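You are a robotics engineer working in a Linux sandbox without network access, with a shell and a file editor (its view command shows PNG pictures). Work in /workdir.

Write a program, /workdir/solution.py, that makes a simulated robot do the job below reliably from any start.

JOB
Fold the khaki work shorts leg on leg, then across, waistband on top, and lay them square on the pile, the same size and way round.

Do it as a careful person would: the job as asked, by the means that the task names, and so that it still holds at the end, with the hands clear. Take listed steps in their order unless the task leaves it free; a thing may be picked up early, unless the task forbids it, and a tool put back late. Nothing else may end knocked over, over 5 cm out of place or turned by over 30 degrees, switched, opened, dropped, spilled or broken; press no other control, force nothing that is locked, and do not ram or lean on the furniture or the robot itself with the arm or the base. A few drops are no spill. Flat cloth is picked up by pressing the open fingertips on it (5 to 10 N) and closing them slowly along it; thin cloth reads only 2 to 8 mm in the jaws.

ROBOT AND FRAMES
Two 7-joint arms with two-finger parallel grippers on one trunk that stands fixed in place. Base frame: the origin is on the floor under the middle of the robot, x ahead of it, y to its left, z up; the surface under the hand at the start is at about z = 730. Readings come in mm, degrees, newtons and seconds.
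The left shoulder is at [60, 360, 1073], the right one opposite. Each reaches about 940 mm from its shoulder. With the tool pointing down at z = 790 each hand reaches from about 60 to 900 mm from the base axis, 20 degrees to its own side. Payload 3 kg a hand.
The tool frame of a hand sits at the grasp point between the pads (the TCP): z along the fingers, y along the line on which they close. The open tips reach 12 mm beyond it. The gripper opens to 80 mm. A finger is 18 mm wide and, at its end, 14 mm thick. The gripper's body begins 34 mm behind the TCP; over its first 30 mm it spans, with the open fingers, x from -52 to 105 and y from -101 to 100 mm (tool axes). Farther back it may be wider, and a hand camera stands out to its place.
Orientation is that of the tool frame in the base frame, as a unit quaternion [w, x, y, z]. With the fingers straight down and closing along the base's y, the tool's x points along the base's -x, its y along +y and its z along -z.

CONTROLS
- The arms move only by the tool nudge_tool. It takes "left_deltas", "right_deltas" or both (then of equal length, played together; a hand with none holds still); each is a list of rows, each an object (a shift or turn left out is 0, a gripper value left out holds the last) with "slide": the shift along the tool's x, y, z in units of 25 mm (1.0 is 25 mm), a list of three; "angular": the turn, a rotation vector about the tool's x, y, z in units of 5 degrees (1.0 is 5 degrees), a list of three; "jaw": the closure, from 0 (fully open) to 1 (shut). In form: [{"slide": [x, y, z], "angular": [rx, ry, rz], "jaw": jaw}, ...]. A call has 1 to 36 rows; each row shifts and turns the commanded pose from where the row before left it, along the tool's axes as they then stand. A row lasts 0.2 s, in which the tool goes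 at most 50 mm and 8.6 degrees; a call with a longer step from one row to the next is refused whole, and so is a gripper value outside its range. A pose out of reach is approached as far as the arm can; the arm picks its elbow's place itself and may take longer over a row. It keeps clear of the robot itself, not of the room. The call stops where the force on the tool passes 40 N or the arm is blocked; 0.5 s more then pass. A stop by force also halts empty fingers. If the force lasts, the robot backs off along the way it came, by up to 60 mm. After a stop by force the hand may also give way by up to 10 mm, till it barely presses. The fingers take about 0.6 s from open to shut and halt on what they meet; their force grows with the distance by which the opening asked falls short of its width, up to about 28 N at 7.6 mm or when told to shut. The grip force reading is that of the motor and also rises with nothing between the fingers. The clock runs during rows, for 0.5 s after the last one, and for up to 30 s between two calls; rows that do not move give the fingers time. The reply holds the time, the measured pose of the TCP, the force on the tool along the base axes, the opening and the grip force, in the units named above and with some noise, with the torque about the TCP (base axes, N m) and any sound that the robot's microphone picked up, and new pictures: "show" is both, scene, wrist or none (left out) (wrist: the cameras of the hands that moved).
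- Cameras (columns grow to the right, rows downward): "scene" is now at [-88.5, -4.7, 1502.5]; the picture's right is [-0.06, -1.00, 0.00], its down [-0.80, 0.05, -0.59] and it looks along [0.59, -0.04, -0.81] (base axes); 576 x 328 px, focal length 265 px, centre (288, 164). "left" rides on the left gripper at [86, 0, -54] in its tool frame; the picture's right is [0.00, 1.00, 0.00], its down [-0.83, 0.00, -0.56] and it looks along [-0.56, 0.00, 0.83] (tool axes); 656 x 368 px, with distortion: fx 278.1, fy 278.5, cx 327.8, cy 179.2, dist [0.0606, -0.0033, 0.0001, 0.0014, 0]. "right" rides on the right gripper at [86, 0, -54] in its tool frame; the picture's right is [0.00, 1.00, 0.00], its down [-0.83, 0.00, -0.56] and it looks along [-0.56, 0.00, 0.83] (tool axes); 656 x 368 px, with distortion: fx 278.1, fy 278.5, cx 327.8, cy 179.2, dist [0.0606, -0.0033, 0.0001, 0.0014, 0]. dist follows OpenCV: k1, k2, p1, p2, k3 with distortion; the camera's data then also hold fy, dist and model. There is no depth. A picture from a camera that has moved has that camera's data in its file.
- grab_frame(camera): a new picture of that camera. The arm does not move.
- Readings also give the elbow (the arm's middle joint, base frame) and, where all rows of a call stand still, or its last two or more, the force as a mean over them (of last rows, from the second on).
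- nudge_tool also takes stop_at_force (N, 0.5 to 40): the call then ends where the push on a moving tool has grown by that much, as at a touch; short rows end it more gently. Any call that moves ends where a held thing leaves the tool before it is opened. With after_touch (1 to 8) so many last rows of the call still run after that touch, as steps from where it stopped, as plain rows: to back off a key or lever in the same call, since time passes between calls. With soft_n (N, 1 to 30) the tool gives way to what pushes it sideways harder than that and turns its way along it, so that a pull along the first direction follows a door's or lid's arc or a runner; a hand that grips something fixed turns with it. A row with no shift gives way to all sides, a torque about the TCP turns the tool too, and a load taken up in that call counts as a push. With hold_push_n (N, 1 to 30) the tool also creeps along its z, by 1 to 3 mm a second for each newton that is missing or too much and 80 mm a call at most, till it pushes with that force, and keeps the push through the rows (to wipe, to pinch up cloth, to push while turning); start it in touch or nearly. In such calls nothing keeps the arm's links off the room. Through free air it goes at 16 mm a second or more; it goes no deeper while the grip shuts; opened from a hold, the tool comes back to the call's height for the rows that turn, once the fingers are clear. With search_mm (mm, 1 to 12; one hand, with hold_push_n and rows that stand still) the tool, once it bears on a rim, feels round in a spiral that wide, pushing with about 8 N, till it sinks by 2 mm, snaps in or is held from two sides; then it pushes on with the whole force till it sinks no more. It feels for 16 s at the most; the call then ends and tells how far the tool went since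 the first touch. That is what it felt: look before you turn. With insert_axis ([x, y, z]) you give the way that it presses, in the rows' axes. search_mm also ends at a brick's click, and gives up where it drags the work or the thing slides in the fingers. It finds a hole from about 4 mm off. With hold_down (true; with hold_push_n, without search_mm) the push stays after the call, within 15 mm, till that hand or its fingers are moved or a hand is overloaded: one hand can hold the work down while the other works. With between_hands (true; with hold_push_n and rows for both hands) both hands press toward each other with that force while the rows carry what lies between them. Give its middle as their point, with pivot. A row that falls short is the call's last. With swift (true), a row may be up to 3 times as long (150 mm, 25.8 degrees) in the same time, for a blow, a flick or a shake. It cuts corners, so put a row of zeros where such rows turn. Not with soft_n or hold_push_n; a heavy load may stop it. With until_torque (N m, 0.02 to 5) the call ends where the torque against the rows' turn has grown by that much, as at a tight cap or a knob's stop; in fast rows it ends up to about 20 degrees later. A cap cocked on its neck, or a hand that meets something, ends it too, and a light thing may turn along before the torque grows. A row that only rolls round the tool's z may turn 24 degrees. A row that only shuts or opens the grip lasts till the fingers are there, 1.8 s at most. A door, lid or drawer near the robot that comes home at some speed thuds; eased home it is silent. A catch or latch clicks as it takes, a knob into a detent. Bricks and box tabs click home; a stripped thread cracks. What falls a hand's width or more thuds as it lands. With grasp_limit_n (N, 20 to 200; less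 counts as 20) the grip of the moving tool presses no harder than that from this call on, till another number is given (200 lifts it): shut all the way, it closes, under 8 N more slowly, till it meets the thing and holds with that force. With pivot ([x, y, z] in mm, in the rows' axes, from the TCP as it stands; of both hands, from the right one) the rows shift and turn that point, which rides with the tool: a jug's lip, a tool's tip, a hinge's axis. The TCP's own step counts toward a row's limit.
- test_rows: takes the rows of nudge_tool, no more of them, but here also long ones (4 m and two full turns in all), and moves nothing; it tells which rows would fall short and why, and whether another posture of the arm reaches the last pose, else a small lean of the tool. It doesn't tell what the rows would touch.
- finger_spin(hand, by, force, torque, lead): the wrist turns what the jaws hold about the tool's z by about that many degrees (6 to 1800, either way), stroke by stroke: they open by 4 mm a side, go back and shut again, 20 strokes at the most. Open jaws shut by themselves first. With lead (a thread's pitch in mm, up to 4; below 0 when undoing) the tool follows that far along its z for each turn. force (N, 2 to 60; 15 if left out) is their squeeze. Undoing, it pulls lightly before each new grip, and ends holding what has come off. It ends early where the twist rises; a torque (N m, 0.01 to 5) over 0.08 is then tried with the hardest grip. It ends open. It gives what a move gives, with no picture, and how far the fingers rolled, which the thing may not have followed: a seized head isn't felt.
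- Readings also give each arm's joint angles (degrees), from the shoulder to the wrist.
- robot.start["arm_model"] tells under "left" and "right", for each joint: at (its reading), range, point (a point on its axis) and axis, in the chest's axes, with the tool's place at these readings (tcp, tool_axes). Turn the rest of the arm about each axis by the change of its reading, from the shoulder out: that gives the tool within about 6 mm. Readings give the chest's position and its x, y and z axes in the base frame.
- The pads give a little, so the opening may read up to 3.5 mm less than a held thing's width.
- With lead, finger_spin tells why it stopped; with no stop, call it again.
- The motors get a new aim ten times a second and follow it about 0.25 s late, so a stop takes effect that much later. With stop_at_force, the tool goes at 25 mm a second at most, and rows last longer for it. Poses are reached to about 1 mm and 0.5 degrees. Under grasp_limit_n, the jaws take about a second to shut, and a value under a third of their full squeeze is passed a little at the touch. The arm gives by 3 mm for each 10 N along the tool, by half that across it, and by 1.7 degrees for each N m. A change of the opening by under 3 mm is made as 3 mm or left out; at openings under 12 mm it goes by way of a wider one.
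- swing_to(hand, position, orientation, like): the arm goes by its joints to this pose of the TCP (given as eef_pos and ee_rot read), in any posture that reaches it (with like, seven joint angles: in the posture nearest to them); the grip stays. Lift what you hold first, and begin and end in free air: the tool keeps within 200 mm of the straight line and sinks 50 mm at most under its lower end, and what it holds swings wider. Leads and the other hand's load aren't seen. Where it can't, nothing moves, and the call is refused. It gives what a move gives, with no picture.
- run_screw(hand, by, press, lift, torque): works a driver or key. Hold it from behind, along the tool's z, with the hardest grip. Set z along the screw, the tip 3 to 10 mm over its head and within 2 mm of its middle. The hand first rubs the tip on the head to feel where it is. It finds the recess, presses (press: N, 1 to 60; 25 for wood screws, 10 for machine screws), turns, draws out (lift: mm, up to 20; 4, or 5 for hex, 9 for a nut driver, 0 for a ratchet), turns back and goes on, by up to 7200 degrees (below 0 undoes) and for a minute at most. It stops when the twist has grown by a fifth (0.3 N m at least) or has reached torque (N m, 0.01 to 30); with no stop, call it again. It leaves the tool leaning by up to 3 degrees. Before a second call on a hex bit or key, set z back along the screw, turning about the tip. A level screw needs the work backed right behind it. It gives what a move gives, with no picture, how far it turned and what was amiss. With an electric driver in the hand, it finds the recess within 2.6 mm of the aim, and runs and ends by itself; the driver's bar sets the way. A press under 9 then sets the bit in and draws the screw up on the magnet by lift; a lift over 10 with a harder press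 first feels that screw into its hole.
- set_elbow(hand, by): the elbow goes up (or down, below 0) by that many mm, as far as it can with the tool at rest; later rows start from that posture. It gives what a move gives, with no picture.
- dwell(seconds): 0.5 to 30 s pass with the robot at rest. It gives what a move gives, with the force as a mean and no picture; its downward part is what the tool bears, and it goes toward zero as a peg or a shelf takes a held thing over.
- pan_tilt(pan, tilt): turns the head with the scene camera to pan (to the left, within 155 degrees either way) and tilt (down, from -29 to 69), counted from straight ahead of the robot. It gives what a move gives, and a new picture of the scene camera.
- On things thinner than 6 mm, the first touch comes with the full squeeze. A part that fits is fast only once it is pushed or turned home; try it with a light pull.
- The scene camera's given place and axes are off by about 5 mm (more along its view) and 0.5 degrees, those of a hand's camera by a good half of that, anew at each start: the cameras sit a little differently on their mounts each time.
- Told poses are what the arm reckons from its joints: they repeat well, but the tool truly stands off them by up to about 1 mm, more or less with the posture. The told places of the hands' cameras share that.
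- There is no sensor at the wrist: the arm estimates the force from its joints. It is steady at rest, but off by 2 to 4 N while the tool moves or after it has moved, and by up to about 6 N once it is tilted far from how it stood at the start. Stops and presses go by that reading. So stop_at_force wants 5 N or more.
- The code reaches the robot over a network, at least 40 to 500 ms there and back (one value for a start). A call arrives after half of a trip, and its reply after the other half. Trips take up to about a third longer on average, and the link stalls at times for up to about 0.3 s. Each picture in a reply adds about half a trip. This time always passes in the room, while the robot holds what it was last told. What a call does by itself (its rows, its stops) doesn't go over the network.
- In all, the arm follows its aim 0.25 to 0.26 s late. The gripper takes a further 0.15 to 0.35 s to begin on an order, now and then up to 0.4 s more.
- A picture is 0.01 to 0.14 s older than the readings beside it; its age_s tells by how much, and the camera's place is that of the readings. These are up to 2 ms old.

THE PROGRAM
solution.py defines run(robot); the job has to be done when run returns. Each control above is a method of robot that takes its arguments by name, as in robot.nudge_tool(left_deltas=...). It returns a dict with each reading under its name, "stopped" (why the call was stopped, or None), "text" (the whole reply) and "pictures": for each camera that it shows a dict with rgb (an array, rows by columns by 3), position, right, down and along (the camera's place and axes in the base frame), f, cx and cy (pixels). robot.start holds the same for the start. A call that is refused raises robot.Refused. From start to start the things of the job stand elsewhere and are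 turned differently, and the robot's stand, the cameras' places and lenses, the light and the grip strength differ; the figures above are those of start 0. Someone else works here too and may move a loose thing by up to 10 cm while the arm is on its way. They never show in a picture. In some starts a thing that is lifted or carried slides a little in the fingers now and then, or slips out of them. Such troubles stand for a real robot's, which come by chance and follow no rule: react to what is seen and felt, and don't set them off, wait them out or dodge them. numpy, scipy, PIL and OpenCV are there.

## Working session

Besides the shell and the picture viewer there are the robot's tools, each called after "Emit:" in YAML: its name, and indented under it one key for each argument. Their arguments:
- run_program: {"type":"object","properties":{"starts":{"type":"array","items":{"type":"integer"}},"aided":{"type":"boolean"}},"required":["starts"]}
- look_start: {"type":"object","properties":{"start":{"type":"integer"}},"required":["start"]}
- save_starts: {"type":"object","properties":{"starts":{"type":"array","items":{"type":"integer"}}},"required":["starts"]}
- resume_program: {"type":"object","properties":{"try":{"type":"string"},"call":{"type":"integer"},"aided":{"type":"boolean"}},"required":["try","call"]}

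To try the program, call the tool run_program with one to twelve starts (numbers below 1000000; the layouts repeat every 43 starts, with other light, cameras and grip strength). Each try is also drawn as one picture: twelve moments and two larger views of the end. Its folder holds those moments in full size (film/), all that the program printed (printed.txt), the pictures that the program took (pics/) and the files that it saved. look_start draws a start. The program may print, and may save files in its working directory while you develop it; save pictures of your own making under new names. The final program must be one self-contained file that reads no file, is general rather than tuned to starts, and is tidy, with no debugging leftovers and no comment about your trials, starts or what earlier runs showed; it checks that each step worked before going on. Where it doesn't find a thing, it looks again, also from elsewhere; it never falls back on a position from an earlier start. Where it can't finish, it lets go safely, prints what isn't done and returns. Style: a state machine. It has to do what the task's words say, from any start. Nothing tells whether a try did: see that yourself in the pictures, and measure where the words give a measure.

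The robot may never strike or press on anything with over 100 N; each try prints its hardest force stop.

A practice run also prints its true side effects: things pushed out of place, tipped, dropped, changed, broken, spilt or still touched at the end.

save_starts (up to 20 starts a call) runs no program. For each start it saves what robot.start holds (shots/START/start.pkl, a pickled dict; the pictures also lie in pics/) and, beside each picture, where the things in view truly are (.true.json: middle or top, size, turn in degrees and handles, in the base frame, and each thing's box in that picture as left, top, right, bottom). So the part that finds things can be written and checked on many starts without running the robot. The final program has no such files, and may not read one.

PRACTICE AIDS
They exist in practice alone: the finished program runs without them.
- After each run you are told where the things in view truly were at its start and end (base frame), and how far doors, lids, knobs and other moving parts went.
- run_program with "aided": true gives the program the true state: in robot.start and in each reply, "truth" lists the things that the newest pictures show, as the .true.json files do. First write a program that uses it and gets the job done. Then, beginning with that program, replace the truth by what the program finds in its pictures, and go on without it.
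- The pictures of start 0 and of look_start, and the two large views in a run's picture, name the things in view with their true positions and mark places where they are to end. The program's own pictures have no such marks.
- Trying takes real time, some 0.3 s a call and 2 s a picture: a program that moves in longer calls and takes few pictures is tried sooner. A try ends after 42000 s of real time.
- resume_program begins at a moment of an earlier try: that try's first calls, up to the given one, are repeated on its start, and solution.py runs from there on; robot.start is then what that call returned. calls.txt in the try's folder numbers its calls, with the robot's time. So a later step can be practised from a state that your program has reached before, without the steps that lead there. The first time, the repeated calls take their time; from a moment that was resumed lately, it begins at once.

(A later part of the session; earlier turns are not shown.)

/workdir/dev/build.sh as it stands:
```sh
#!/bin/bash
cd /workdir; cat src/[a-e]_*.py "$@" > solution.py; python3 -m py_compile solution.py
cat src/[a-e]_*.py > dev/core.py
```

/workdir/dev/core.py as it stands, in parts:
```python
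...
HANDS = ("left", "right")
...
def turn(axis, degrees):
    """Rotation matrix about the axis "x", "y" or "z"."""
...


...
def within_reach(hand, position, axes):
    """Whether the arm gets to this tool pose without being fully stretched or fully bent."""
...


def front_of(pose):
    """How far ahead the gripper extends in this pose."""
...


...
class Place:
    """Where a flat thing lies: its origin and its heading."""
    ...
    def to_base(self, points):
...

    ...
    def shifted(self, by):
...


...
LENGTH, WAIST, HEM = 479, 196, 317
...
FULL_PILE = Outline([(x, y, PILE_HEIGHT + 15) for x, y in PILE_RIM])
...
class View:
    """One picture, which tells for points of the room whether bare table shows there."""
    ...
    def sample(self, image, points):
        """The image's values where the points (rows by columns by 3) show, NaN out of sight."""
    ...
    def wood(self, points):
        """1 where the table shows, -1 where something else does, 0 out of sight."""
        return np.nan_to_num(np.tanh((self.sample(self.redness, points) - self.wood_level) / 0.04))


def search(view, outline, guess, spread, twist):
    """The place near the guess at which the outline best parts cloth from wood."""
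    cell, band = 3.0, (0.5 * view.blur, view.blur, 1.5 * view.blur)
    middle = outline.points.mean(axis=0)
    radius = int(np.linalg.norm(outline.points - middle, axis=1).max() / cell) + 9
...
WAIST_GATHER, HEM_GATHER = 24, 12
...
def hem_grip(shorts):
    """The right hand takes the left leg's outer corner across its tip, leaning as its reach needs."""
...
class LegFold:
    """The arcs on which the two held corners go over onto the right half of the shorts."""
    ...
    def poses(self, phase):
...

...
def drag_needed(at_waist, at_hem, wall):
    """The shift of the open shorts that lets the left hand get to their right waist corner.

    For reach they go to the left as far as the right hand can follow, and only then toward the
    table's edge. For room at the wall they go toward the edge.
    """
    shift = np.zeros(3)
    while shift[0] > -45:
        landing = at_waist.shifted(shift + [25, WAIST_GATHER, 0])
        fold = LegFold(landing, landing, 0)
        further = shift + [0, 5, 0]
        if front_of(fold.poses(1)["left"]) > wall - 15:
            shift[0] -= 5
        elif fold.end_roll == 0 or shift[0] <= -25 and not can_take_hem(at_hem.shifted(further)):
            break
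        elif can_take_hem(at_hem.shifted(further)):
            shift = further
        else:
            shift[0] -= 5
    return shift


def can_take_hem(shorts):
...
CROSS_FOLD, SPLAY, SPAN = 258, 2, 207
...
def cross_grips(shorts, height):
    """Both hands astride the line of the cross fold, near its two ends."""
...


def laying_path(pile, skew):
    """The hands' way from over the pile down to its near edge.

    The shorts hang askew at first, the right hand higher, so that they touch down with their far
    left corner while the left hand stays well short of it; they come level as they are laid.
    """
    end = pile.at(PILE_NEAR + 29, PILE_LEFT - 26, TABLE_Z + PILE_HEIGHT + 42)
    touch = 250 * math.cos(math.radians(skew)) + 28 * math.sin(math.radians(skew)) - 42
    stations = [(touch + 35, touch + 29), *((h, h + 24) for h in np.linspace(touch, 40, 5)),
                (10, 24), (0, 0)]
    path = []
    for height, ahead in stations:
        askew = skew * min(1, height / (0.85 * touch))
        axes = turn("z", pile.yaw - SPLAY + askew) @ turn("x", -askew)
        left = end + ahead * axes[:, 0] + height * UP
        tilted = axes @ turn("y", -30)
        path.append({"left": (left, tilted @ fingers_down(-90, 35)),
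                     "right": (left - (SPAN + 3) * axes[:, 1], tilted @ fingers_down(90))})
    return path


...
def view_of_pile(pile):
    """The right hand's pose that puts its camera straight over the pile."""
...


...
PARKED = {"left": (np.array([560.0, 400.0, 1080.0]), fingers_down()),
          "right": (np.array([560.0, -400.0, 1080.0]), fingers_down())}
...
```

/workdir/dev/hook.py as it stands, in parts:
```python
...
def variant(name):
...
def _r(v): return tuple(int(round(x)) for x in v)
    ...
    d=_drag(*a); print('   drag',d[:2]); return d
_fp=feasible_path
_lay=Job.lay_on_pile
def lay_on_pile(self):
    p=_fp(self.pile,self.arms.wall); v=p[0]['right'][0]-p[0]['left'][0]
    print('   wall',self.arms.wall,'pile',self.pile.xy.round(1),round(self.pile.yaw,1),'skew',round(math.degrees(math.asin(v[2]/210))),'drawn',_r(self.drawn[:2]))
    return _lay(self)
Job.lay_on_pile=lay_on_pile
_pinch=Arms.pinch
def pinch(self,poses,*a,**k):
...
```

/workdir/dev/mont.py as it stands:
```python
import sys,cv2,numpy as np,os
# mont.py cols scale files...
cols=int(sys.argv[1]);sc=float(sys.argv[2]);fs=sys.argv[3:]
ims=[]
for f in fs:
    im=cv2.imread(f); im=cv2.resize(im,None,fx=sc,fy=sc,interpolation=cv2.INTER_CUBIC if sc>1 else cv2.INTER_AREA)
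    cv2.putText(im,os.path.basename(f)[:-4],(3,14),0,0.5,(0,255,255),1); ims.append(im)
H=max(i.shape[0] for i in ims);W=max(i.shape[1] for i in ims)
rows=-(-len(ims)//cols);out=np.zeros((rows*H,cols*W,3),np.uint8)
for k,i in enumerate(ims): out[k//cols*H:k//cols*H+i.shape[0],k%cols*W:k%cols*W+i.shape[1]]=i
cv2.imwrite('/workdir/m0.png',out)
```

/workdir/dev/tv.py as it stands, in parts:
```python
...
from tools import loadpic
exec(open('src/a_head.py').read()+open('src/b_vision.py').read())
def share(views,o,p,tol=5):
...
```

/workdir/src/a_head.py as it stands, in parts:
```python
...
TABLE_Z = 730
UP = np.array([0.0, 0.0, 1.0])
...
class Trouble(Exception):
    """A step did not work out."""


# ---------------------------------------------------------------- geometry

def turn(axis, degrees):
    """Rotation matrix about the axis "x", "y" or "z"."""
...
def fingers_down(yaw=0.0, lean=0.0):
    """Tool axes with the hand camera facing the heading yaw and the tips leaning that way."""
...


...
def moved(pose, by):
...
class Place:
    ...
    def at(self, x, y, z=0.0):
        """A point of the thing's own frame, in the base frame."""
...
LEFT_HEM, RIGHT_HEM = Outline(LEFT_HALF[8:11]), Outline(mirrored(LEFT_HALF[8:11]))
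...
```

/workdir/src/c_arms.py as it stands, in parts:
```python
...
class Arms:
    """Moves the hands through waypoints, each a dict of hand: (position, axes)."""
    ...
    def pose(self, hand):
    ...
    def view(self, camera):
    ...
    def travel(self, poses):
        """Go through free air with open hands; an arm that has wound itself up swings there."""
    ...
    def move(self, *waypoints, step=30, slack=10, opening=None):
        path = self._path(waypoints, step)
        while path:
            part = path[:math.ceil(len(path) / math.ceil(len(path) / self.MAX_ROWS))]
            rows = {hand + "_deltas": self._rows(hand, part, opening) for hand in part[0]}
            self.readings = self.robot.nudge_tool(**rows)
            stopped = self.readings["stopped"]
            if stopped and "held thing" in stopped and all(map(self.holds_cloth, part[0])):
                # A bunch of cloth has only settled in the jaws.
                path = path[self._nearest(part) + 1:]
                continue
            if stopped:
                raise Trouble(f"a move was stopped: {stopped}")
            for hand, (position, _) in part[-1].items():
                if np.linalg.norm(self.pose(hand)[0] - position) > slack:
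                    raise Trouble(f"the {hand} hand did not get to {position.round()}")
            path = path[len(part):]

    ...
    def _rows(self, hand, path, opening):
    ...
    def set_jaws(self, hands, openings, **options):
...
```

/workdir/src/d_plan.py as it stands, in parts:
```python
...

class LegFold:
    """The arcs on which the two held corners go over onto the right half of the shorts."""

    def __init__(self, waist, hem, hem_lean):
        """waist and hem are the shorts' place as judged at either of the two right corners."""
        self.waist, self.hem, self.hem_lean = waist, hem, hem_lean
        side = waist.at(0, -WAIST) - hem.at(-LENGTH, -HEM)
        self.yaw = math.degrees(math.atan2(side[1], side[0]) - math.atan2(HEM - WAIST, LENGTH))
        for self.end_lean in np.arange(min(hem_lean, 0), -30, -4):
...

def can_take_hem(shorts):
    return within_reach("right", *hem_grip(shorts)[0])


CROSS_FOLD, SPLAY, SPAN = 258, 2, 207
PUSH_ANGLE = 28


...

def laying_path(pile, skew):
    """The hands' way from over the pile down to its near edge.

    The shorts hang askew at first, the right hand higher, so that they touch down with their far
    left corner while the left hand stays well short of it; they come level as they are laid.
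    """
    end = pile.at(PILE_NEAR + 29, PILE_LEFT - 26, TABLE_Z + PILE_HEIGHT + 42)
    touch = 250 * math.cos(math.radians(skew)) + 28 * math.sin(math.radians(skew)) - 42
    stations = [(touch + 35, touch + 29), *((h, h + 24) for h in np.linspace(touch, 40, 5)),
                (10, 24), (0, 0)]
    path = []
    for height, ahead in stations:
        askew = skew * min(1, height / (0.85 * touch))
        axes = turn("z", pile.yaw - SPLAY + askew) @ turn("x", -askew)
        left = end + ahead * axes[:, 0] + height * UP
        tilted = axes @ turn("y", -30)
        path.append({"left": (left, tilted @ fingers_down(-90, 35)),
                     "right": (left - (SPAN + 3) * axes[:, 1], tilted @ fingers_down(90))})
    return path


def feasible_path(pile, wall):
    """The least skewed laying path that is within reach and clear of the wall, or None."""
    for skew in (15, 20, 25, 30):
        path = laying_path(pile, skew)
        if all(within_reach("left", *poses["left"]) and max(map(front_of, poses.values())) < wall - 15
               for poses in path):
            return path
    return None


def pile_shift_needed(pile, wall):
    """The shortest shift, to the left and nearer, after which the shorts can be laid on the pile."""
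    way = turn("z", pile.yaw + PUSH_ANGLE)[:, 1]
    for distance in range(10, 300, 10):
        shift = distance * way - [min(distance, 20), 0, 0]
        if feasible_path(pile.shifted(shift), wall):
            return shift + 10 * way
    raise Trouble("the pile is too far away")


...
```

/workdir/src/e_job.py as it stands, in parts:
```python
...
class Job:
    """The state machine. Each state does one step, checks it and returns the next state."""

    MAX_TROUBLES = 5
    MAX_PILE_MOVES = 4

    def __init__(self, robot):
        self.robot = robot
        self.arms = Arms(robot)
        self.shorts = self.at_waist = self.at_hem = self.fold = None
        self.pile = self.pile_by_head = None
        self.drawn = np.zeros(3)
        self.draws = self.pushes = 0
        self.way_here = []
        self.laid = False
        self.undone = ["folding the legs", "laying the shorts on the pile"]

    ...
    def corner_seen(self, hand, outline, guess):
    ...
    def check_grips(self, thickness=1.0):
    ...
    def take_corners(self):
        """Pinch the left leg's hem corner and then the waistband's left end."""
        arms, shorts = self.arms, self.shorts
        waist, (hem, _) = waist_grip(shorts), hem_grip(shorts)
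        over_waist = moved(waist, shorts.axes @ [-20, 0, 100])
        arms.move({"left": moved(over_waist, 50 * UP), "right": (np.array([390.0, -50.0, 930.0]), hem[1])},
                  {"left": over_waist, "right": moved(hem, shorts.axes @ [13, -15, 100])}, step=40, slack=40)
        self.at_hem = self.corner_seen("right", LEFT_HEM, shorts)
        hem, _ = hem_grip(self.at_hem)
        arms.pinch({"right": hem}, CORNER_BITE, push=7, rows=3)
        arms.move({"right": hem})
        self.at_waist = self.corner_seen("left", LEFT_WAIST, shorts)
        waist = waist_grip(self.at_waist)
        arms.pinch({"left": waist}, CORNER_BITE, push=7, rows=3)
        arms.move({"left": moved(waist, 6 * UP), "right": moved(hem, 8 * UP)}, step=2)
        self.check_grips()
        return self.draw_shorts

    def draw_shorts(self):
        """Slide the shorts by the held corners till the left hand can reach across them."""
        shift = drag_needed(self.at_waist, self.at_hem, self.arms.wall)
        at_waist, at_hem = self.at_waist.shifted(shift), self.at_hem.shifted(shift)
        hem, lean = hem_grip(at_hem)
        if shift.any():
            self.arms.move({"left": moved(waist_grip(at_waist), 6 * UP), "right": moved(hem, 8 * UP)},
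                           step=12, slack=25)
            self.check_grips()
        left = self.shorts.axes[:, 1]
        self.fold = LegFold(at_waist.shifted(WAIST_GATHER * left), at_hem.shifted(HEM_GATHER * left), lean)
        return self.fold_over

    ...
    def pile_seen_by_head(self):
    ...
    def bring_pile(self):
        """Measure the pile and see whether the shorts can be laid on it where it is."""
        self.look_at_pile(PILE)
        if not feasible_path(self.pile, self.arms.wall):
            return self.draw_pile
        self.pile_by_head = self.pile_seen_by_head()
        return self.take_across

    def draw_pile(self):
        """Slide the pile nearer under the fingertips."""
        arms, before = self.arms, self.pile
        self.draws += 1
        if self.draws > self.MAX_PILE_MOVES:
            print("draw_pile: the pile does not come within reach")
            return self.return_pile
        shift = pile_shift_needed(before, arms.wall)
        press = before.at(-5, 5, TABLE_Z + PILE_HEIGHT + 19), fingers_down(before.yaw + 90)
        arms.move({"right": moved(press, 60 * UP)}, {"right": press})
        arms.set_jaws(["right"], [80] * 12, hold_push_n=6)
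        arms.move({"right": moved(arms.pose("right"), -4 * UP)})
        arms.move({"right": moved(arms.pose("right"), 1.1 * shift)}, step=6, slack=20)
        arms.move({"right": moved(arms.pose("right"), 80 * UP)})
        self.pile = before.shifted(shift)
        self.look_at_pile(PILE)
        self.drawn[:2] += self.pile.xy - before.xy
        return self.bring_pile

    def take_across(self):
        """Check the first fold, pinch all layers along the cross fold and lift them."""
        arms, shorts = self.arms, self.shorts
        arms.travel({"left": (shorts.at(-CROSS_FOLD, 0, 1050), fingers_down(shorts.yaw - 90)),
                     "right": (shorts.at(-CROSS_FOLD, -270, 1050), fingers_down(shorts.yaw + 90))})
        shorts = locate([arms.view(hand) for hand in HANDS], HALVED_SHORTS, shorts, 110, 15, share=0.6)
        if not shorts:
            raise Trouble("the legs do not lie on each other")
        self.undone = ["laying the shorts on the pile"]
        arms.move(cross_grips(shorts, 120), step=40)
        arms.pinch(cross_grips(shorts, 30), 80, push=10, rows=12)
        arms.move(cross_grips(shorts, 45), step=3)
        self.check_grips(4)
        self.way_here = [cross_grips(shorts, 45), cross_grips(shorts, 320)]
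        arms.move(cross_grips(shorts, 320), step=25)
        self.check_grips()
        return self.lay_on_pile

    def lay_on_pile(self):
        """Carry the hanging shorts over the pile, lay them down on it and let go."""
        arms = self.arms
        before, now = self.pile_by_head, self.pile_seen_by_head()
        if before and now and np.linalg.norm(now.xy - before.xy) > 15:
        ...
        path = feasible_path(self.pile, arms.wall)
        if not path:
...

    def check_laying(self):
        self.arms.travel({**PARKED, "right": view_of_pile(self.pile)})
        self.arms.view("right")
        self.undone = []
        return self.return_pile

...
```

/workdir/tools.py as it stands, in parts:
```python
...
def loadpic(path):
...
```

View /workdir/m0.png

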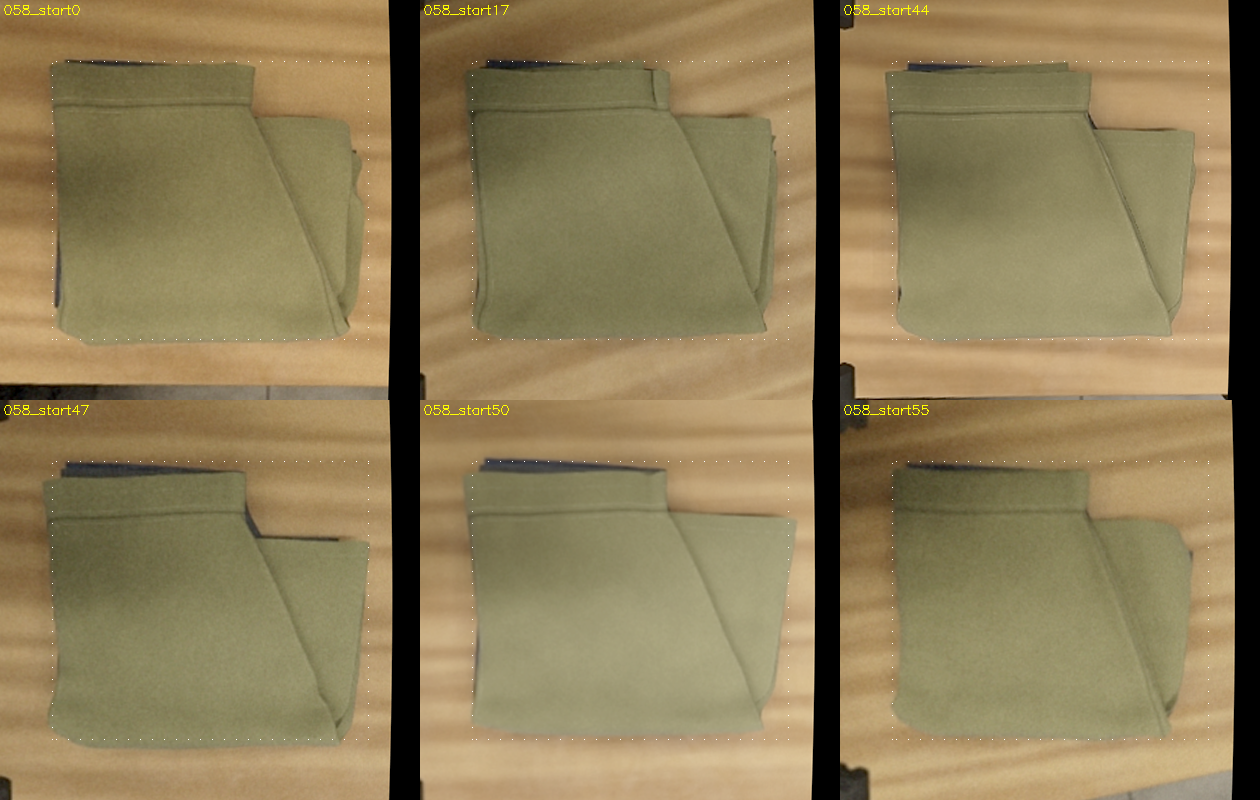

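```bash
cd /workdir; tail -12 runs/058_start0/calls.txt | tr '\n' ';'; echo; tail -12 runs/058_start44/calls.txt | tr '\n' ';'; ls runs/058_start0/film; python3 dev/mont.py 3 1 $(ls runs/058_start0/film/* | sed -n 8,12p)
```

```text
40 77.0 s nudge_tool;41 78.3 s pan_tilt;42 82.6 s nudge_tool;43 88.5 s nudge_tool;44 90.5 s nudge_tool;45 92.0 s nudge_tool;46 93.8 s nudge_tool;47 95.2 s nudge_tool;48 99.6 s swing_to;49 103.8 s swing_to;50 104.1 s grab_frame;51 108.0 s nudge_tool;
39 79.3 s nudge_tool;40 80.4 s pan_tilt;41 84.8 s nudge_tool;42 91.0 s nudge_tool;43 92.6 s nudge_tool;44 94.0 s nudge_tool;45 96.4 s nudge_tool;46 98.4 s nudge_tool;47 102.5 s swing_to;48 106.9 s swing_to;49 107.0 s grab_frame;50 111.0 s nudge_tool;00_0s.png
01_9s.png
02_21s.png
03_27s.png
04_37s.png
05_51s.png
06_59s.png
07_70s.png
08_78s.png
09_89s.png
10_100s.png
11_108s.png
```

View /workdir/m0.png

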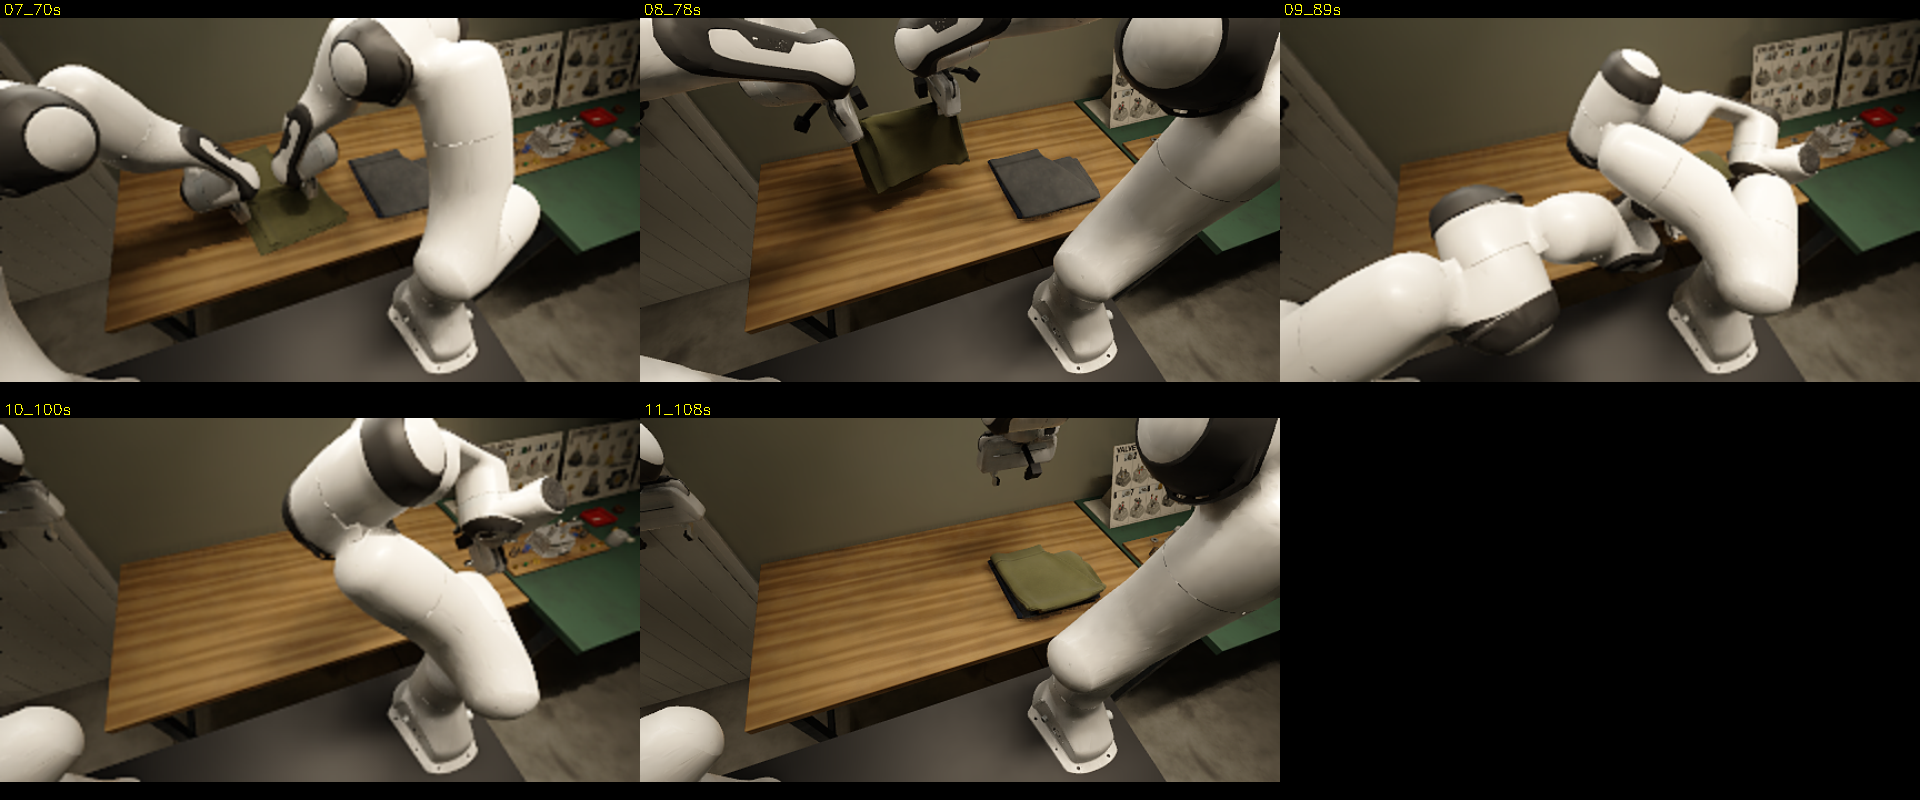

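```bash
cd /workdir; sed -i 's/CROSS_FOLD, SPLAY, SPAN = 258/CROSS_FOLD, SPLAY, SPAN = 266/' src/d_plan.py; cat > dev/env1.py <<'E'
def env_run(self):
    arms=self.arms; rob=self.robot._r; first=True
    for x in (430,470,520,570):
      for y in (-430,-500,-570):
        line=[]
        for yaw in (-22,-10,0,12,24):
            P=Place((x,y),yaw); path=feasible_path(P,850)
            if not path: line.append('-'); continue
            r=rob.test_rows(**{h+'_deltas':arms._rows(h,path,None) for h in HANDS})
            if first: print(r['text'][:700], list(r.keys())); first=False
            t=[l for l in r['text'].splitlines() if 'short' in l or 'meet' in l]
            line.append('ok' if not t else t[0][:150])
        print(x,y,line)
Job.run=env_run
E
dev/build.sh dev/hook.py dev/env1.py
```

```text
(no output)
```

Emit:
resume_program:
  try: "058_start0"
  call: 41

```text
start 0: the program ran to its end; ended at 90 s after 46 calls; force stops 0; side effects: work shorts is still touched; picture: runs/059_start0/film.png
truly, at the start (base frame, mm): khaki work shorts middle [533.0, -30.0, 733.0], its own corners (two of the hem, then the upper outer ends) [[279.0, 274.0, 737.0], [312.0, -359.0, 736.0], [785.0, -215.0, 737.0], [764.0, 177.0, 741.0]], the middle of its top edge [775.0, -17.0, 732.0], 100% lying open; folded grey shorts middle [455.0, -535.0, 754.0], turned -89.0 degrees; folded blue shorts middle [447.0, -537.0, 738.0], turned -92.0 degrees
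truly, at the end (base frame, mm): khaki work shorts middle [530.0, -89.0, 940.0], its own corners (two of the hem, then the upper outer ends) [[502.0, -257.0, 870.0], [539.0, -248.0, 841.0], [543.0, -125.0, 791.0], [571.0, -138.0, 803.0]], the middle of its top edge [556.0, 44.0, 805.0], 9% lying open
right hand would fall short: row 7, 8 (row 7: the arm would meet the robot's body; short by 29.0 mm and 2.0 degrees; no clear posture reaches the last pose from here; it does with the tool turned by [-12.0, 5.0, -8.0] degrees about the base axes) ['stopped', 'text', 'right hand would fall short', 'pictures']
430 -430 ["right hand would fall short: row 7, 8 (row 7: the arm would meet the robot's body; short by 29.0 mm and 2.0 degrees; no clear posture reaches the last", "right hand would fall short: row 7, 8 (row 7: the arm would meet the robot's body; short by 11.0 mm and 1.0 degrees; another posture of the arm reache", 'ok', 'ok', "left hand would fall short: row 8 (row 8: the arm would meet the robot's body; short by 24.0 mm and 1.0 degrees; no clear posture reaches the last pos"]
430 -500 ["right hand would fall short: row 8 (row 8: the arm would meet the robot's body; short by 26.0 mm and 1.0 degrees; another posture of the arm reaches t", 'ok', 'ok', 'ok', 'left hand would fall short: row 6, 7, 8 (row 6: the arm would meet the other arm; short by 5.0 mm and 0.0 degrees; no clear posture reaches the last p']
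430 -570 ['ok', 'ok', 'ok', 'ok', '-']
470 -430 ['ok', 'ok', 'ok', 'ok', 'ok']
470 -500 ['ok', 'ok', 'ok', 'ok', 'ok']
470 -570 ['-', 'ok', 'ok', 'ok', '-']
520 -430 ['ok', 'right hand would fall short: row 7, 8 (row 7: joint 6 at its end (1 is at the shoulder); short by 27.0 mm and 2.0 degrees; another posture of the arm ', 'ok', 'ok', 'ok']
520 -500 ['ok', 'ok', 'ok', 'ok', 'ok']
520 -570 ['-', '-', 'ok', '-', '-']
570 -430 ['ok', 'ok', 'ok', 'ok', 'ok']
570 -500 ['-', '-', 'ok', 'ok', 'ok']
570 -570 ['-', '-', '-', '-', '-']
```

```bash
cd /workdir; python3 - <<'E'
def sub(f,a,b):
    s=open(f).read(); assert s.count(a)==1,(f,a,s.count(a)); open(f,'w').write(s.replace(a,b))
D='src/d_plan.py'
sub(D,'def laying_path(pile, skew):','def laying_path(pile, skew, end_tilt=30):')
sub(D,'tilted = axes @ turn("y", -30)','tilted = axes @ turn("y", -np.interp(height, (0, 150), (end_tilt, 30)))')
E
cat > dev/env1.py <<'E'
def env_run(self):
    arms=self.arms; rob=self.robot._r
    for x in (430,455,490,520,550):
      for y in (-410,-450,-500,-560):
        line=[]
        for yaw in (-24,-12,0,12,24):
            P=Place((x,y),yaw); path=feasible_path(P,850)
            if not path: line.append(' - '); continue
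            v=path[0]['right'][0]-path[0]['left'][0]; skew=round(math.degrees(math.asin(v[2]/210))); o=''
            for t in (30,18,6):
                path=laying_path(P,skew,t)
                r=rob.test_rows(**{h+'_deltas':arms._rows(h,path,None) for h in HANDS})['text']
                o+='.' if 'would fall short' not in r else ('J' if 'joint' in r else 'B' if 'body' in r else 'O' if 'other arm' in r else 'R').swapcase() if r.startswith('left') else ('J' if 'joint' in r else 'B' if 'body' in r else 'O' if 'other arm' in r else 'R')
            line.append(o)
        print(x,y,' '.join(line))
Job.run=env_run
E
dev/build.sh dev/hook.py dev/env1.py
```

```text
(no output)
```

Emit:
resume_program:
  try: "058_start0"
  call: 41

```text
start 0: the program ran to its end; ended at 141 s after 255 calls; force stops 0; side effects: work shorts is still touched; picture: runs/060_start0/film.png
truly, at the start (base frame, mm): khaki work shorts middle [533.0, -30.0, 733.0], its own corners (two of the hem, then the upper outer ends) [[279.0, 274.0, 737.0], [312.0, -359.0, 736.0], [785.0, -215.0, 737.0], [764.0, 177.0, 741.0]], the middle of its top edge [775.0, -17.0, 732.0], 100% lying open; folded grey shorts middle [455.0, -535.0, 754.0], turned -89.0 degrees; folded blue shorts middle [447.0, -537.0, 738.0], turned -92.0 degrees
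truly, at the end (base frame, mm): khaki work shorts middle [530.0, -89.0, 940.0], its own corners (two of the hem, then the upper outer ends) [[502.0, -257.0, 870.0], [539.0, -247.0, 841.0], [543.0, -125.0, 790.0], [571.0, -138.0, 803.0]], the middle of its top edge [556.0, 44.0, 805.0], 9% lying open
430 -410 B.. B.. O.. ... b..
430 -450 B.. B.. ... ... bb.
430 -500 B.. ... ... ... oo.
430 -560 ... ... ... o..  - 
455 -410 J.. B.. ... ... ...
455 -450 B.. ... ... ... ...
455 -500 ... J.. ... ... ...
455 -560  -  ... ... ...  - 
490 -410 ... ... ... ... ...
490 -450 ... ... ... ... ...
490 -500 ... ... ... ... ...
490 -560  -  ... ... ...  - 
520 -410 ... ... ... ... ...
520 -450 ... J.. ... ... ...
520 -500  -  J.. ... ... ...
520 -560  -   -  ... ...  - 
550 -410 ... ... ... ... ...
550 -450 ... ... ... ... ...
550 -500  -  ... ... ... ...
550 -560  -   -   -   -   -
```

```bash
cd /workdir; python3 - <<'E'
def sub(f,a,b):
    s=open(f).read(); assert s.count(a)==1,(f,a,s.count(a)); open(f,'w').write(s.replace(a,b))
C,D,E='src/c_arms.py','src/d_plan.py','src/e_job.py'
sub(D,'def laying_path(pile, skew, end_tilt=30):','def laying_path(pile, skew, end_tilt):')
sub(D,'PUSH_ANGLE = 28\n','END_TILTS = (30, 18, 6)\nPUSH_ANGLE = 28\n')
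sub(D,'''def feasible_path(pile, wall):
    """The least skewed laying path that is within reach and clear of the wall, or None."""''','''def laying_skew(pile, wall):
    """The least skew with which the laying path is within reach and clear of the wall, or None."""''')
sub(D,'''        path = laying_path(pile, skew)
''','')
sub(D,'''               for poses in path):
            return path''','''               for poses in laying_path(pile, skew, END_TILTS[0])):
            return skew''')
sub(D,'if feasible_path(pile.shifted','if laying_skew(pile.shifted')
sub(E,'if not feasible_path(self.pile','if not laying_skew(self.pile')
s=open(E).read(); i=s.index('    def lay_on_pile'); j=s.index('    def check_laying')
s=s[:i]+'''    def carry_to_pile(self):
        """See whether the pile is still in its place, and carry the hanging shorts over it."""
        arms = self.arms
        before, now = self.pile_by_head, self.pile_seen_by_head()
        if before and now and np.linalg.norm(now.xy - before.xy) > 15:
            self.pile = Place(self.pile.xy + now.xy - before.xy, self.pile.yaw + now.yaw - before.yaw)
        self.skew = laying_skew(self.pile, arms.wall)
        if not self.skew:
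            raise Trouble("the pile has been moved out of reach")
        arms.move(laying_path(self.pile, self.skew, END_TILTS[0])[0], step=25)
        self.check_grips()
        return self.lay_on_pile

    def lay_on_pile(self):
        """Lay the shorts down and let go; where the wrists run out of room they tilt less."""
        arms = self.arms
        self.way_here, self.laid = [], True
        for end_tilt in END_TILTS:
            path = laying_path(self.pile, self.skew, end_tilt)
            with contextlib.suppress(FellShort):
                arms.move(*path[min(arms.nearest(path) + 1, len(path) - 1):], step=20)
                break
        arms.set_jaws(HANDS, [40, 40])
        arms.move({hand: moved(pose, 20 * UP - 60 * pose[1][:, 2]) for hand, pose in path[-1].items()},
                  slack=math.inf)
        for hand in reversed(HANDS):
            away = self.pile.axes @ [60, 80 if hand == "left" else -20, 170]
            arms.move({hand: moved(path[-1][hand], away)}, opening=80, slack=math.inf)
        return self.check_laying

'''+s[j:]
s=s.replace('''        self.check_grips()
        return self.lay_on_pile

    def carry''','''        self.check_grips()
        return self.carry_to_pile

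    def carry''').replace('self.pile = self.pile_by_head = None','self.pile = self.pile_by_head = self.skew = None')
open(E,'w').write(s)
s=open(C).read().replace('_nearest','nearest').replace('raise Trouble(f"the {hand} hand did not get','raise FellShort(f"the {hand} hand did not get'); open(C,'w').write(s)
sub('src/a_head.py','''    """A step did not work out."""
''','''    """A step did not work out."""


class FellShort(Trouble):
    """A hand did not get to where it was sent."""
''')
s=open('dev/hook.py').read(); i=s.index('_fp=feasible_path'); j=s.index('_pinch=Arms.pinch')
s=s[:i]+'''_lay=Job.lay_on_pile
def lay_on_pile(self):
    print('   wall',self.arms.wall,'pile',self.pile.xy.round(1),round(self.pile.yaw,1),'skew',self.skew,'drawn',_r(self.drawn[:2]))
    return _lay(self)
Job.lay_on_pile=lay_on_pile
'''+s[j:]
open('dev/hook.py','w').write(s)
E
cat > dev/lay2.py <<'E'
def lay_run(self):
    global END_TILTS
    i=variant(NAME); v=VARIANTS[i%len(VARIANTS)]; print(v); globals().update(v)
    self.pile=Place(*PILES[min(PILES,key=lambda t:abs(t-self.robot.start['clock']))]); self.arms.wall=850
    s=self.carry_to_pile
    while s!=self.return_pile: s=s()
Job.run=lay_run
PILES={77.0:((450.2,-534),0.6),88.9:((557.6,-546.6),-1.1),78.1:((481.7,-548.1),-11.7),74.1:((564.5,-535.1),-3.6)}
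NAME='tilt1'
VARIANTS=[dict(END_TILTS=(18,6)),dict(END_TILTS=(6,))]
E
dev/build.sh dev/hook.py dev/lay2.py; for s in 47 55; do grep -B1 pan_tilt runs/058_start$s/calls.txt | tail -2; done
```

```text
40 88.9 s nudge_tool
41 90.3 s pan_tilt
40 78.1 s nudge_tool
41 79.3 s pan_tilt
```

Emit:
resume_program:
  try: "058_start0"
  call: 40
  aided: true

```text
start 0: the program ran to its end; ended at 101 s after 9 calls; force stops 0; side effects: none; picture: runs/061_start0/film.png
truly, at the start (base frame, mm): khaki work shorts middle [533.0, -30.0, 733.0], its own corners (two of the hem, then the upper outer ends) [[279.0, 274.0, 737.0], [312.0, -359.0, 736.0], [785.0, -215.0, 737.0], [764.0, 177.0, 741.0]], the middle of its top edge [775.0, -17.0, 732.0], 100% lying open; folded grey shorts middle [455.0, -535.0, 754.0], turned -89.0 degrees; folded blue shorts middle [447.0, -537.0, 738.0], turned -92.0 degrees
truly, at the end (base frame, mm): khaki work shorts middle [435.0, -520.0, 772.0], its own corners (two of the hem, then the upper outer ends) [[486.0, -675.0, 765.0], [523.0, -678.0, 763.0], [588.0, -561.0, 766.0], [583.0, -571.0, 779.0]], the middle of its top edge [579.0, -378.0, 779.0], 31% lying open; folded grey shorts middle [455.0, -535.0, 754.0], turned -89.0 degrees; folded blue shorts middle [447.0, -537.0, 738.0], turned -92.0 degrees
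variant 0
{'END_TILTS': (18, 6)}
   PILE (466, -515) 0.7 sh 0.99
   wall 850 pile [ 450.2 -534. ] 0.6 skew 15 drawn (0, 0)
   q (93, 75, -119, 142, 43, 74, -143)
RESULT 100.8 a -129..133 n -144..156 size 300x262 top 803 C [(-129, 138, 785), (-127, -136, 766), (65, -144, 763), (127, 156, 769)] hl,hr,wr,wl [(29, -141, 765), (65, -144, 763), (133, -28, 766), (127, -38, 779)] neck (127, 155, 779)
```

Emit:
resume_program:
  try: "058_start0"
  call: 40
  aided: true

```text
start 0: the program ran to its end; ended at 101 s after 9 calls; force stops 0; side effects: none; picture: runs/062_start0/film.png
truly, at the start (base frame, mm): khaki work shorts middle [533.0, -30.0, 733.0], its own corners (two of the hem, then the upper outer ends) [[279.0, 274.0, 737.0], [312.0, -359.0, 736.0], [785.0, -215.0, 737.0], [764.0, 177.0, 741.0]], the middle of its top edge [775.0, -17.0, 732.0], 100% lying open; folded grey shorts middle [455.0, -535.0, 754.0], turned -89.0 degrees; folded blue shorts middle [447.0, -537.0, 738.0], turned -92.0 degrees
truly, at the end (base frame, mm): khaki work shorts middle [432.0, -519.0, 772.0], its own corners (two of the hem, then the upper outer ends) [[486.0, -675.0, 764.0], [520.0, -678.0, 760.0], [586.0, -561.0, 766.0], [581.0, -571.0, 779.0]], the middle of its top edge [578.0, -378.0, 780.0], 31% lying open; folded grey shorts middle [455.0, -535.0, 754.0], turned -89.0 degrees; folded blue shorts middle [447.0, -537.0, 738.0], turned -92.0 degrees
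variant 1
{'END_TILTS': (6,)}
   PILE (467, -515) 0.7 sh 0.99
   wall 850 pile [ 450.2 -534. ] 0.6 skew 15 drawn (0, 0)
   q (3, -29, -9, 143, -32, 67, -83)
RESULT 100.9 a -130..131 n -144..156 size 300x261 top 804 C [(-130, 140, 787), (-130, -133, 766), (62, -144, 760), (126, 156, 769)] hl,hr,wr,wl [(29, -141, 764), (62, -144, 760), (131, -28, 766), (125, -38, 779)] neck (126, 155, 780)
```

```bash
cd /workdir; python3 - <<'E'
def sub(f,a,b):
    s=open(f).read(); assert s.count(a)==1,(f,a,s.count(a)); open(f,'w').write(s.replace(a,b))
A,B,C,D,E='src/a_head.py','src/b_vision.py','src/c_arms.py','src/d_plan.py','src/e_job.py'
sub(D,'END_TILTS = (30, 18, 6)','END_TILTS = (18, 6, 0)')
sub(D,'PILE_NEAR + 29','PILE_NEAR + 30')
sub(E,'''cross_grips(shorts, 45), step=3)
        self.check_grips(4)
        self.way_here = [cross_grips(shorts, 45),''','''cross_grips(shorts, 55), step=4)
        self.check_grips(BOTH_LEGS)
        self.way_here = [cross_grips(shorts, 55),''')
sub(D,'END_TILTS = (','BOTH_LEGS = 4.5\nEND_TILTS = (')
sub(E,'''        self.arms.travel({**PARKED, "right": view_of_pile(self.pile)})
        self.arms.view("right")
        self.undone = []
''','''        """See from above whether the shorts cover the pile and keep within its edges."""
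        self.arms.travel({**PARKED, "right": view_of_pile(self.pile)})
        neat = lies_square(self.arms.view("right"), self.pile)
        self.undone = [] if neat else ["squaring the shorts with the pile's edges"]
''')
sub(B,'''        return np.nan_to_num(np.tanh((self.sample(self.redness, points) - self.wood_level) / 0.04))
''','''        return np.nan_to_num(np.tanh((self.sample(self.redness, points) - self.wood_level) / 0.04))

    def khaki(self, points):
        """Where cloth shows that is not as blue as the grey and blue shorts of the pile."""
        wood_blueness = np.median(self.blueness[self.redness > self.wood_level])
        return (self.wood(points) < 0) & (self.sample(self.blueness, points) < wood_blueness + 0.45)
''')
open(B,'a').write('''

def lies_square(view, pile):
    """Whether the khaki's rim keeps within 25 mm of the pile's all round."""
    inside, outside = (pile.to_base(FULL_PILE.points + by * FULL_PILE.normals)[None] for by in (-25, 25))
    return view.khaki(inside).mean() > 0.9 and (view.wood(outside) > 0).mean() > 0.9
''')
s=open(D).read(); i=s.index('    shift = np.zeros(3)\n    while shift[0] > -45'); j=s.index('CROSS_FOLD, SPLAY')
s=s[:i]+'''    shift = np.zeros(3)
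    while shift[0] > -45:
        landing = at_waist.shifted(shift + [25, WAIST_GATHER, 0])
        fold = LegFold(landing, landing, 0)
        cramped, stretched = front_of(fold.poses(1)["left"]) > wall - 15, fold.end_roll > 0
        can_follow = within_reach("right", *hem_grip(at_hem.shifted(shift + [0, 5, 0]))[0])
        if stretched and can_follow and not cramped:
            shift[1] += 5
        elif cramped or stretched and shift[0] > -25:
            shift[0] -= 5
        else:
            break
    return shift


'''+s[j:]
open(D,'w').write(s)
E
dev/build.sh; cat > dev/chk.py <<'E'
import sys,glob,re; sys.path[:0]=['/workdir','/workdir/dev']
from tools import loadpic
from core import *
def pile_pic(d):
    fs=sorted(glob.glob(f'runs/{d}/pics/*.png')); i=[k for k,f in enumerate(fs) if 'scene' in f][-1]
    p=loadpic([f for f in fs[i:] if 'right' in f][0]); r=p['right']
    return p,Place(p['position'],(math.degrees(math.atan2(r[1],r[0]))+360)%360-180)
if __name__=='__main__':
  for d in sys.argv[1:]:
    try: p,P=pile_pic(d)
    except IndexError: continue
    v=View(p,True); o=[]
    for sh in ([0,0,0],[15,0,0],[30,0,0],[-30,0,0],[0,30,0]):
        Q=P.shifted(P.axes@sh)
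        inside, outside = (Q.to_base(FULL_PILE.points + by * FULL_PILE.normals)[None] for by in (-25, 25))
        o.append(f"{v.khaki(inside).mean():.2f}/{(v.wood(outside)>0).mean():.2f}")
    print(d,P.xy.round(),round(P.yaw,1),*o)
E
python3 dev/chk.py $(cd runs; ls -d 045* 058*); python3 - <<'E'
import sys; sys.path[:0]=['/workdir/dev']
from core import *
for yaw in (0,4,8):
  print(yaw,[(x,max(y for y in range(300,600,5) if within_reach('right',*hem_grip(Place(np.array([x,y,0])-turn('z',yaw)@[-LENGTH,HEM,0],yaw))[0]))) for x in (260,300,340,380)])
E
```

```text
045_start0 [ 418. -450.] -89.8 0.18/0.59 0.12/0.63 0.14/0.62 0.14/0.48 0.25/0.73
045_start11 [ 617. -491.] -0.0 1.00/0.99 0.97/1.00 0.77/0.75 0.92/0.71 0.75/0.85
045_start14 [ 474. -524.] -12.1 1.00/1.00 0.97/0.82 0.77/0.75 0.96/0.71 0.69/0.74
045_start17 [ 562. -447.] -22.9 1.00/1.00 0.97/1.00 0.77/0.75 0.94/0.72 0.70/0.75
045_start3 [ 521. -555.] -2.1 0.99/0.99 0.97/0.94 0.77/0.75 0.91/0.72 0.72/0.76
045_start8 [ 563. -425.] -18.8 1.00/0.99 0.97/1.00 0.77/0.75 0.94/0.71 0.70/0.75
058_start0 [ 449. -534.] 0.6 0.99/0.99 0.97/0.91 0.79/0.75 0.93/0.52 0.69/0.74
058_start17 [ 571. -456.] -20.5 0.99/0.99 0.94/1.00 0.76/0.75 0.87/0.72 0.76/0.76
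058_start44 [ 472. -560.] -0.4 0.99/1.00 0.94/0.98 0.74/0.75 0.84/0.75 0.73/0.87
058_start47 [ 555. -545.] -0.9 1.00/1.00 0.95/0.83 0.66/0.74 0.96/0.73 0.74/0.78
058_start50 [ 564. -534.] -3.4 1.00/0.97 0.95/1.00 0.76/0.76 0.70/0.70 0.74/0.74
058_start55 [ 480. -550.] -11.7 1.00/0.99 0.96/1.00 0.74/0.76 0.76/0.70 0.70/0.94
0 [(260, 450), (300, 440), (340, 430), (380, 415)]
4 [(260, 455), (300, 445), (340, 430), (380, 415)]
8 [(260, 455), (300, 445), (340, 430), (380, 420)]
```

```bash
cd /workdir; python3 - <<'E'
def sub(f,a,b):
    s=open(f).read(); assert s.count(a)==1,(f,a,s.count(a)); open(f,'w').write(s.replace(a,b))
A,B,C,D,E='src/a_head.py','src/b_vision.py','src/c_arms.py','src/d_plan.py','src/e_job.py'
open(C,'a').write('''
    def slide(self, poses, shift, sink):
        """Press the open fingertips on the cloth under these poses and slide it over the table."""
        self.move({hand: moved(pose, 60 * UP) for hand, pose in poses.items()}, poses)
        self.set_jaws(poses, [80] * 12, hold_push_n=6)
        for by, step in ((-sink * UP, 30), (shift, 6), (80 * UP, 30)):
            self.move({hand: moved(self.pose(hand), by) for hand in poses}, step=step, slack=20)
''')
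sub(E,'''        arms.move({"right": moved(press, 60 * UP)}, {"right": press})
        arms.set_jaws(["right"], [80] * 12, hold_push_n=6)
        arms.move({"right": moved(arms.pose("right"), -4 * UP)})
        arms.move({"right": moved(arms.pose("right"), 1.1 * shift)}, step=6, slack=20)
        arms.move({"right": moved(arms.pose("right"), 80 * UP)})
''','''        arms.slide({"right": press}, 1.1 * shift, sink=4)
''')
sub(D,'''class LegFold:''','''def can_take_hem(shorts):
    return within_reach("right", *hem_grip(shorts)[0])


class LegFold:''')
sub(D,'can_follow = within_reach("right", *hem_grip(at_hem.shifted(shift + [0, 5, 0]))[0])','can_follow = can_take_hem(at_hem.shifted(shift + [0, 5, 0]))')
sub(E,'''        self.at_hem = self.corner_seen("right", LEFT_HEM, shorts)
''','''        self.at_hem = self.corner_seen("right", LEFT_HEM, shorts)
        if not can_take_hem(self.at_hem):
            return self.bring_shorts
''')
sub(E,'''    def draw_shorts(self):''','''    def bring_shorts(self):
        """Slide the shorts to the right, for the right hand to reach their left hem corner."""
        shorts = self.shorts
        self.slides += 1
        if self.slides > self.MAX_MOVES:
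            print("bring_shorts: the shorts do not come within reach")
            return self.return_pile
        gap = next((y for y in range(0, 60, 5) if can_take_hem(self.at_hem.shifted([0, -y]))), 60)
        presses = {"left": (shorts.at(-90, -120, TABLE_Z + 22), fingers_down(shorts.yaw, 10)),
                   "right": (shorts.at(-400, -220, TABLE_Z + 22), fingers_down(shorts.yaw))}
        self.arms.travel({hand: moved(pose, 150 * UP) for hand, pose in presses.items()})
        self.arms.slide(presses, np.array([0, -gap - 40, 0]), sink=1)
        return self.survey

    def draw_shorts(self):''')
s=open(E).read().replace('MAX_PILE_MOVES','MAX_MOVES').replace('self.draws = self.pushes = 0','self.slides = self.draws = self.pushes = 0')
s=s.replace('''"right": moved(hem, shorts.axes @ [13, -15, 100])}, step=40, slack=40)''','''"right": moved(hem, shorts.axes @ [13, -15, 100])},
                  step=40, slack=math.inf)''')
open(E,'w').write(s)
E
cat > dev/force_slide.py <<'E'
_cth=can_take_hem
def can_take_hem(s): return _cth(s.shifted([0,30]))
E
dev/build.sh dev/hook.py dev/force_slide.py
```

```text
(no output)
```

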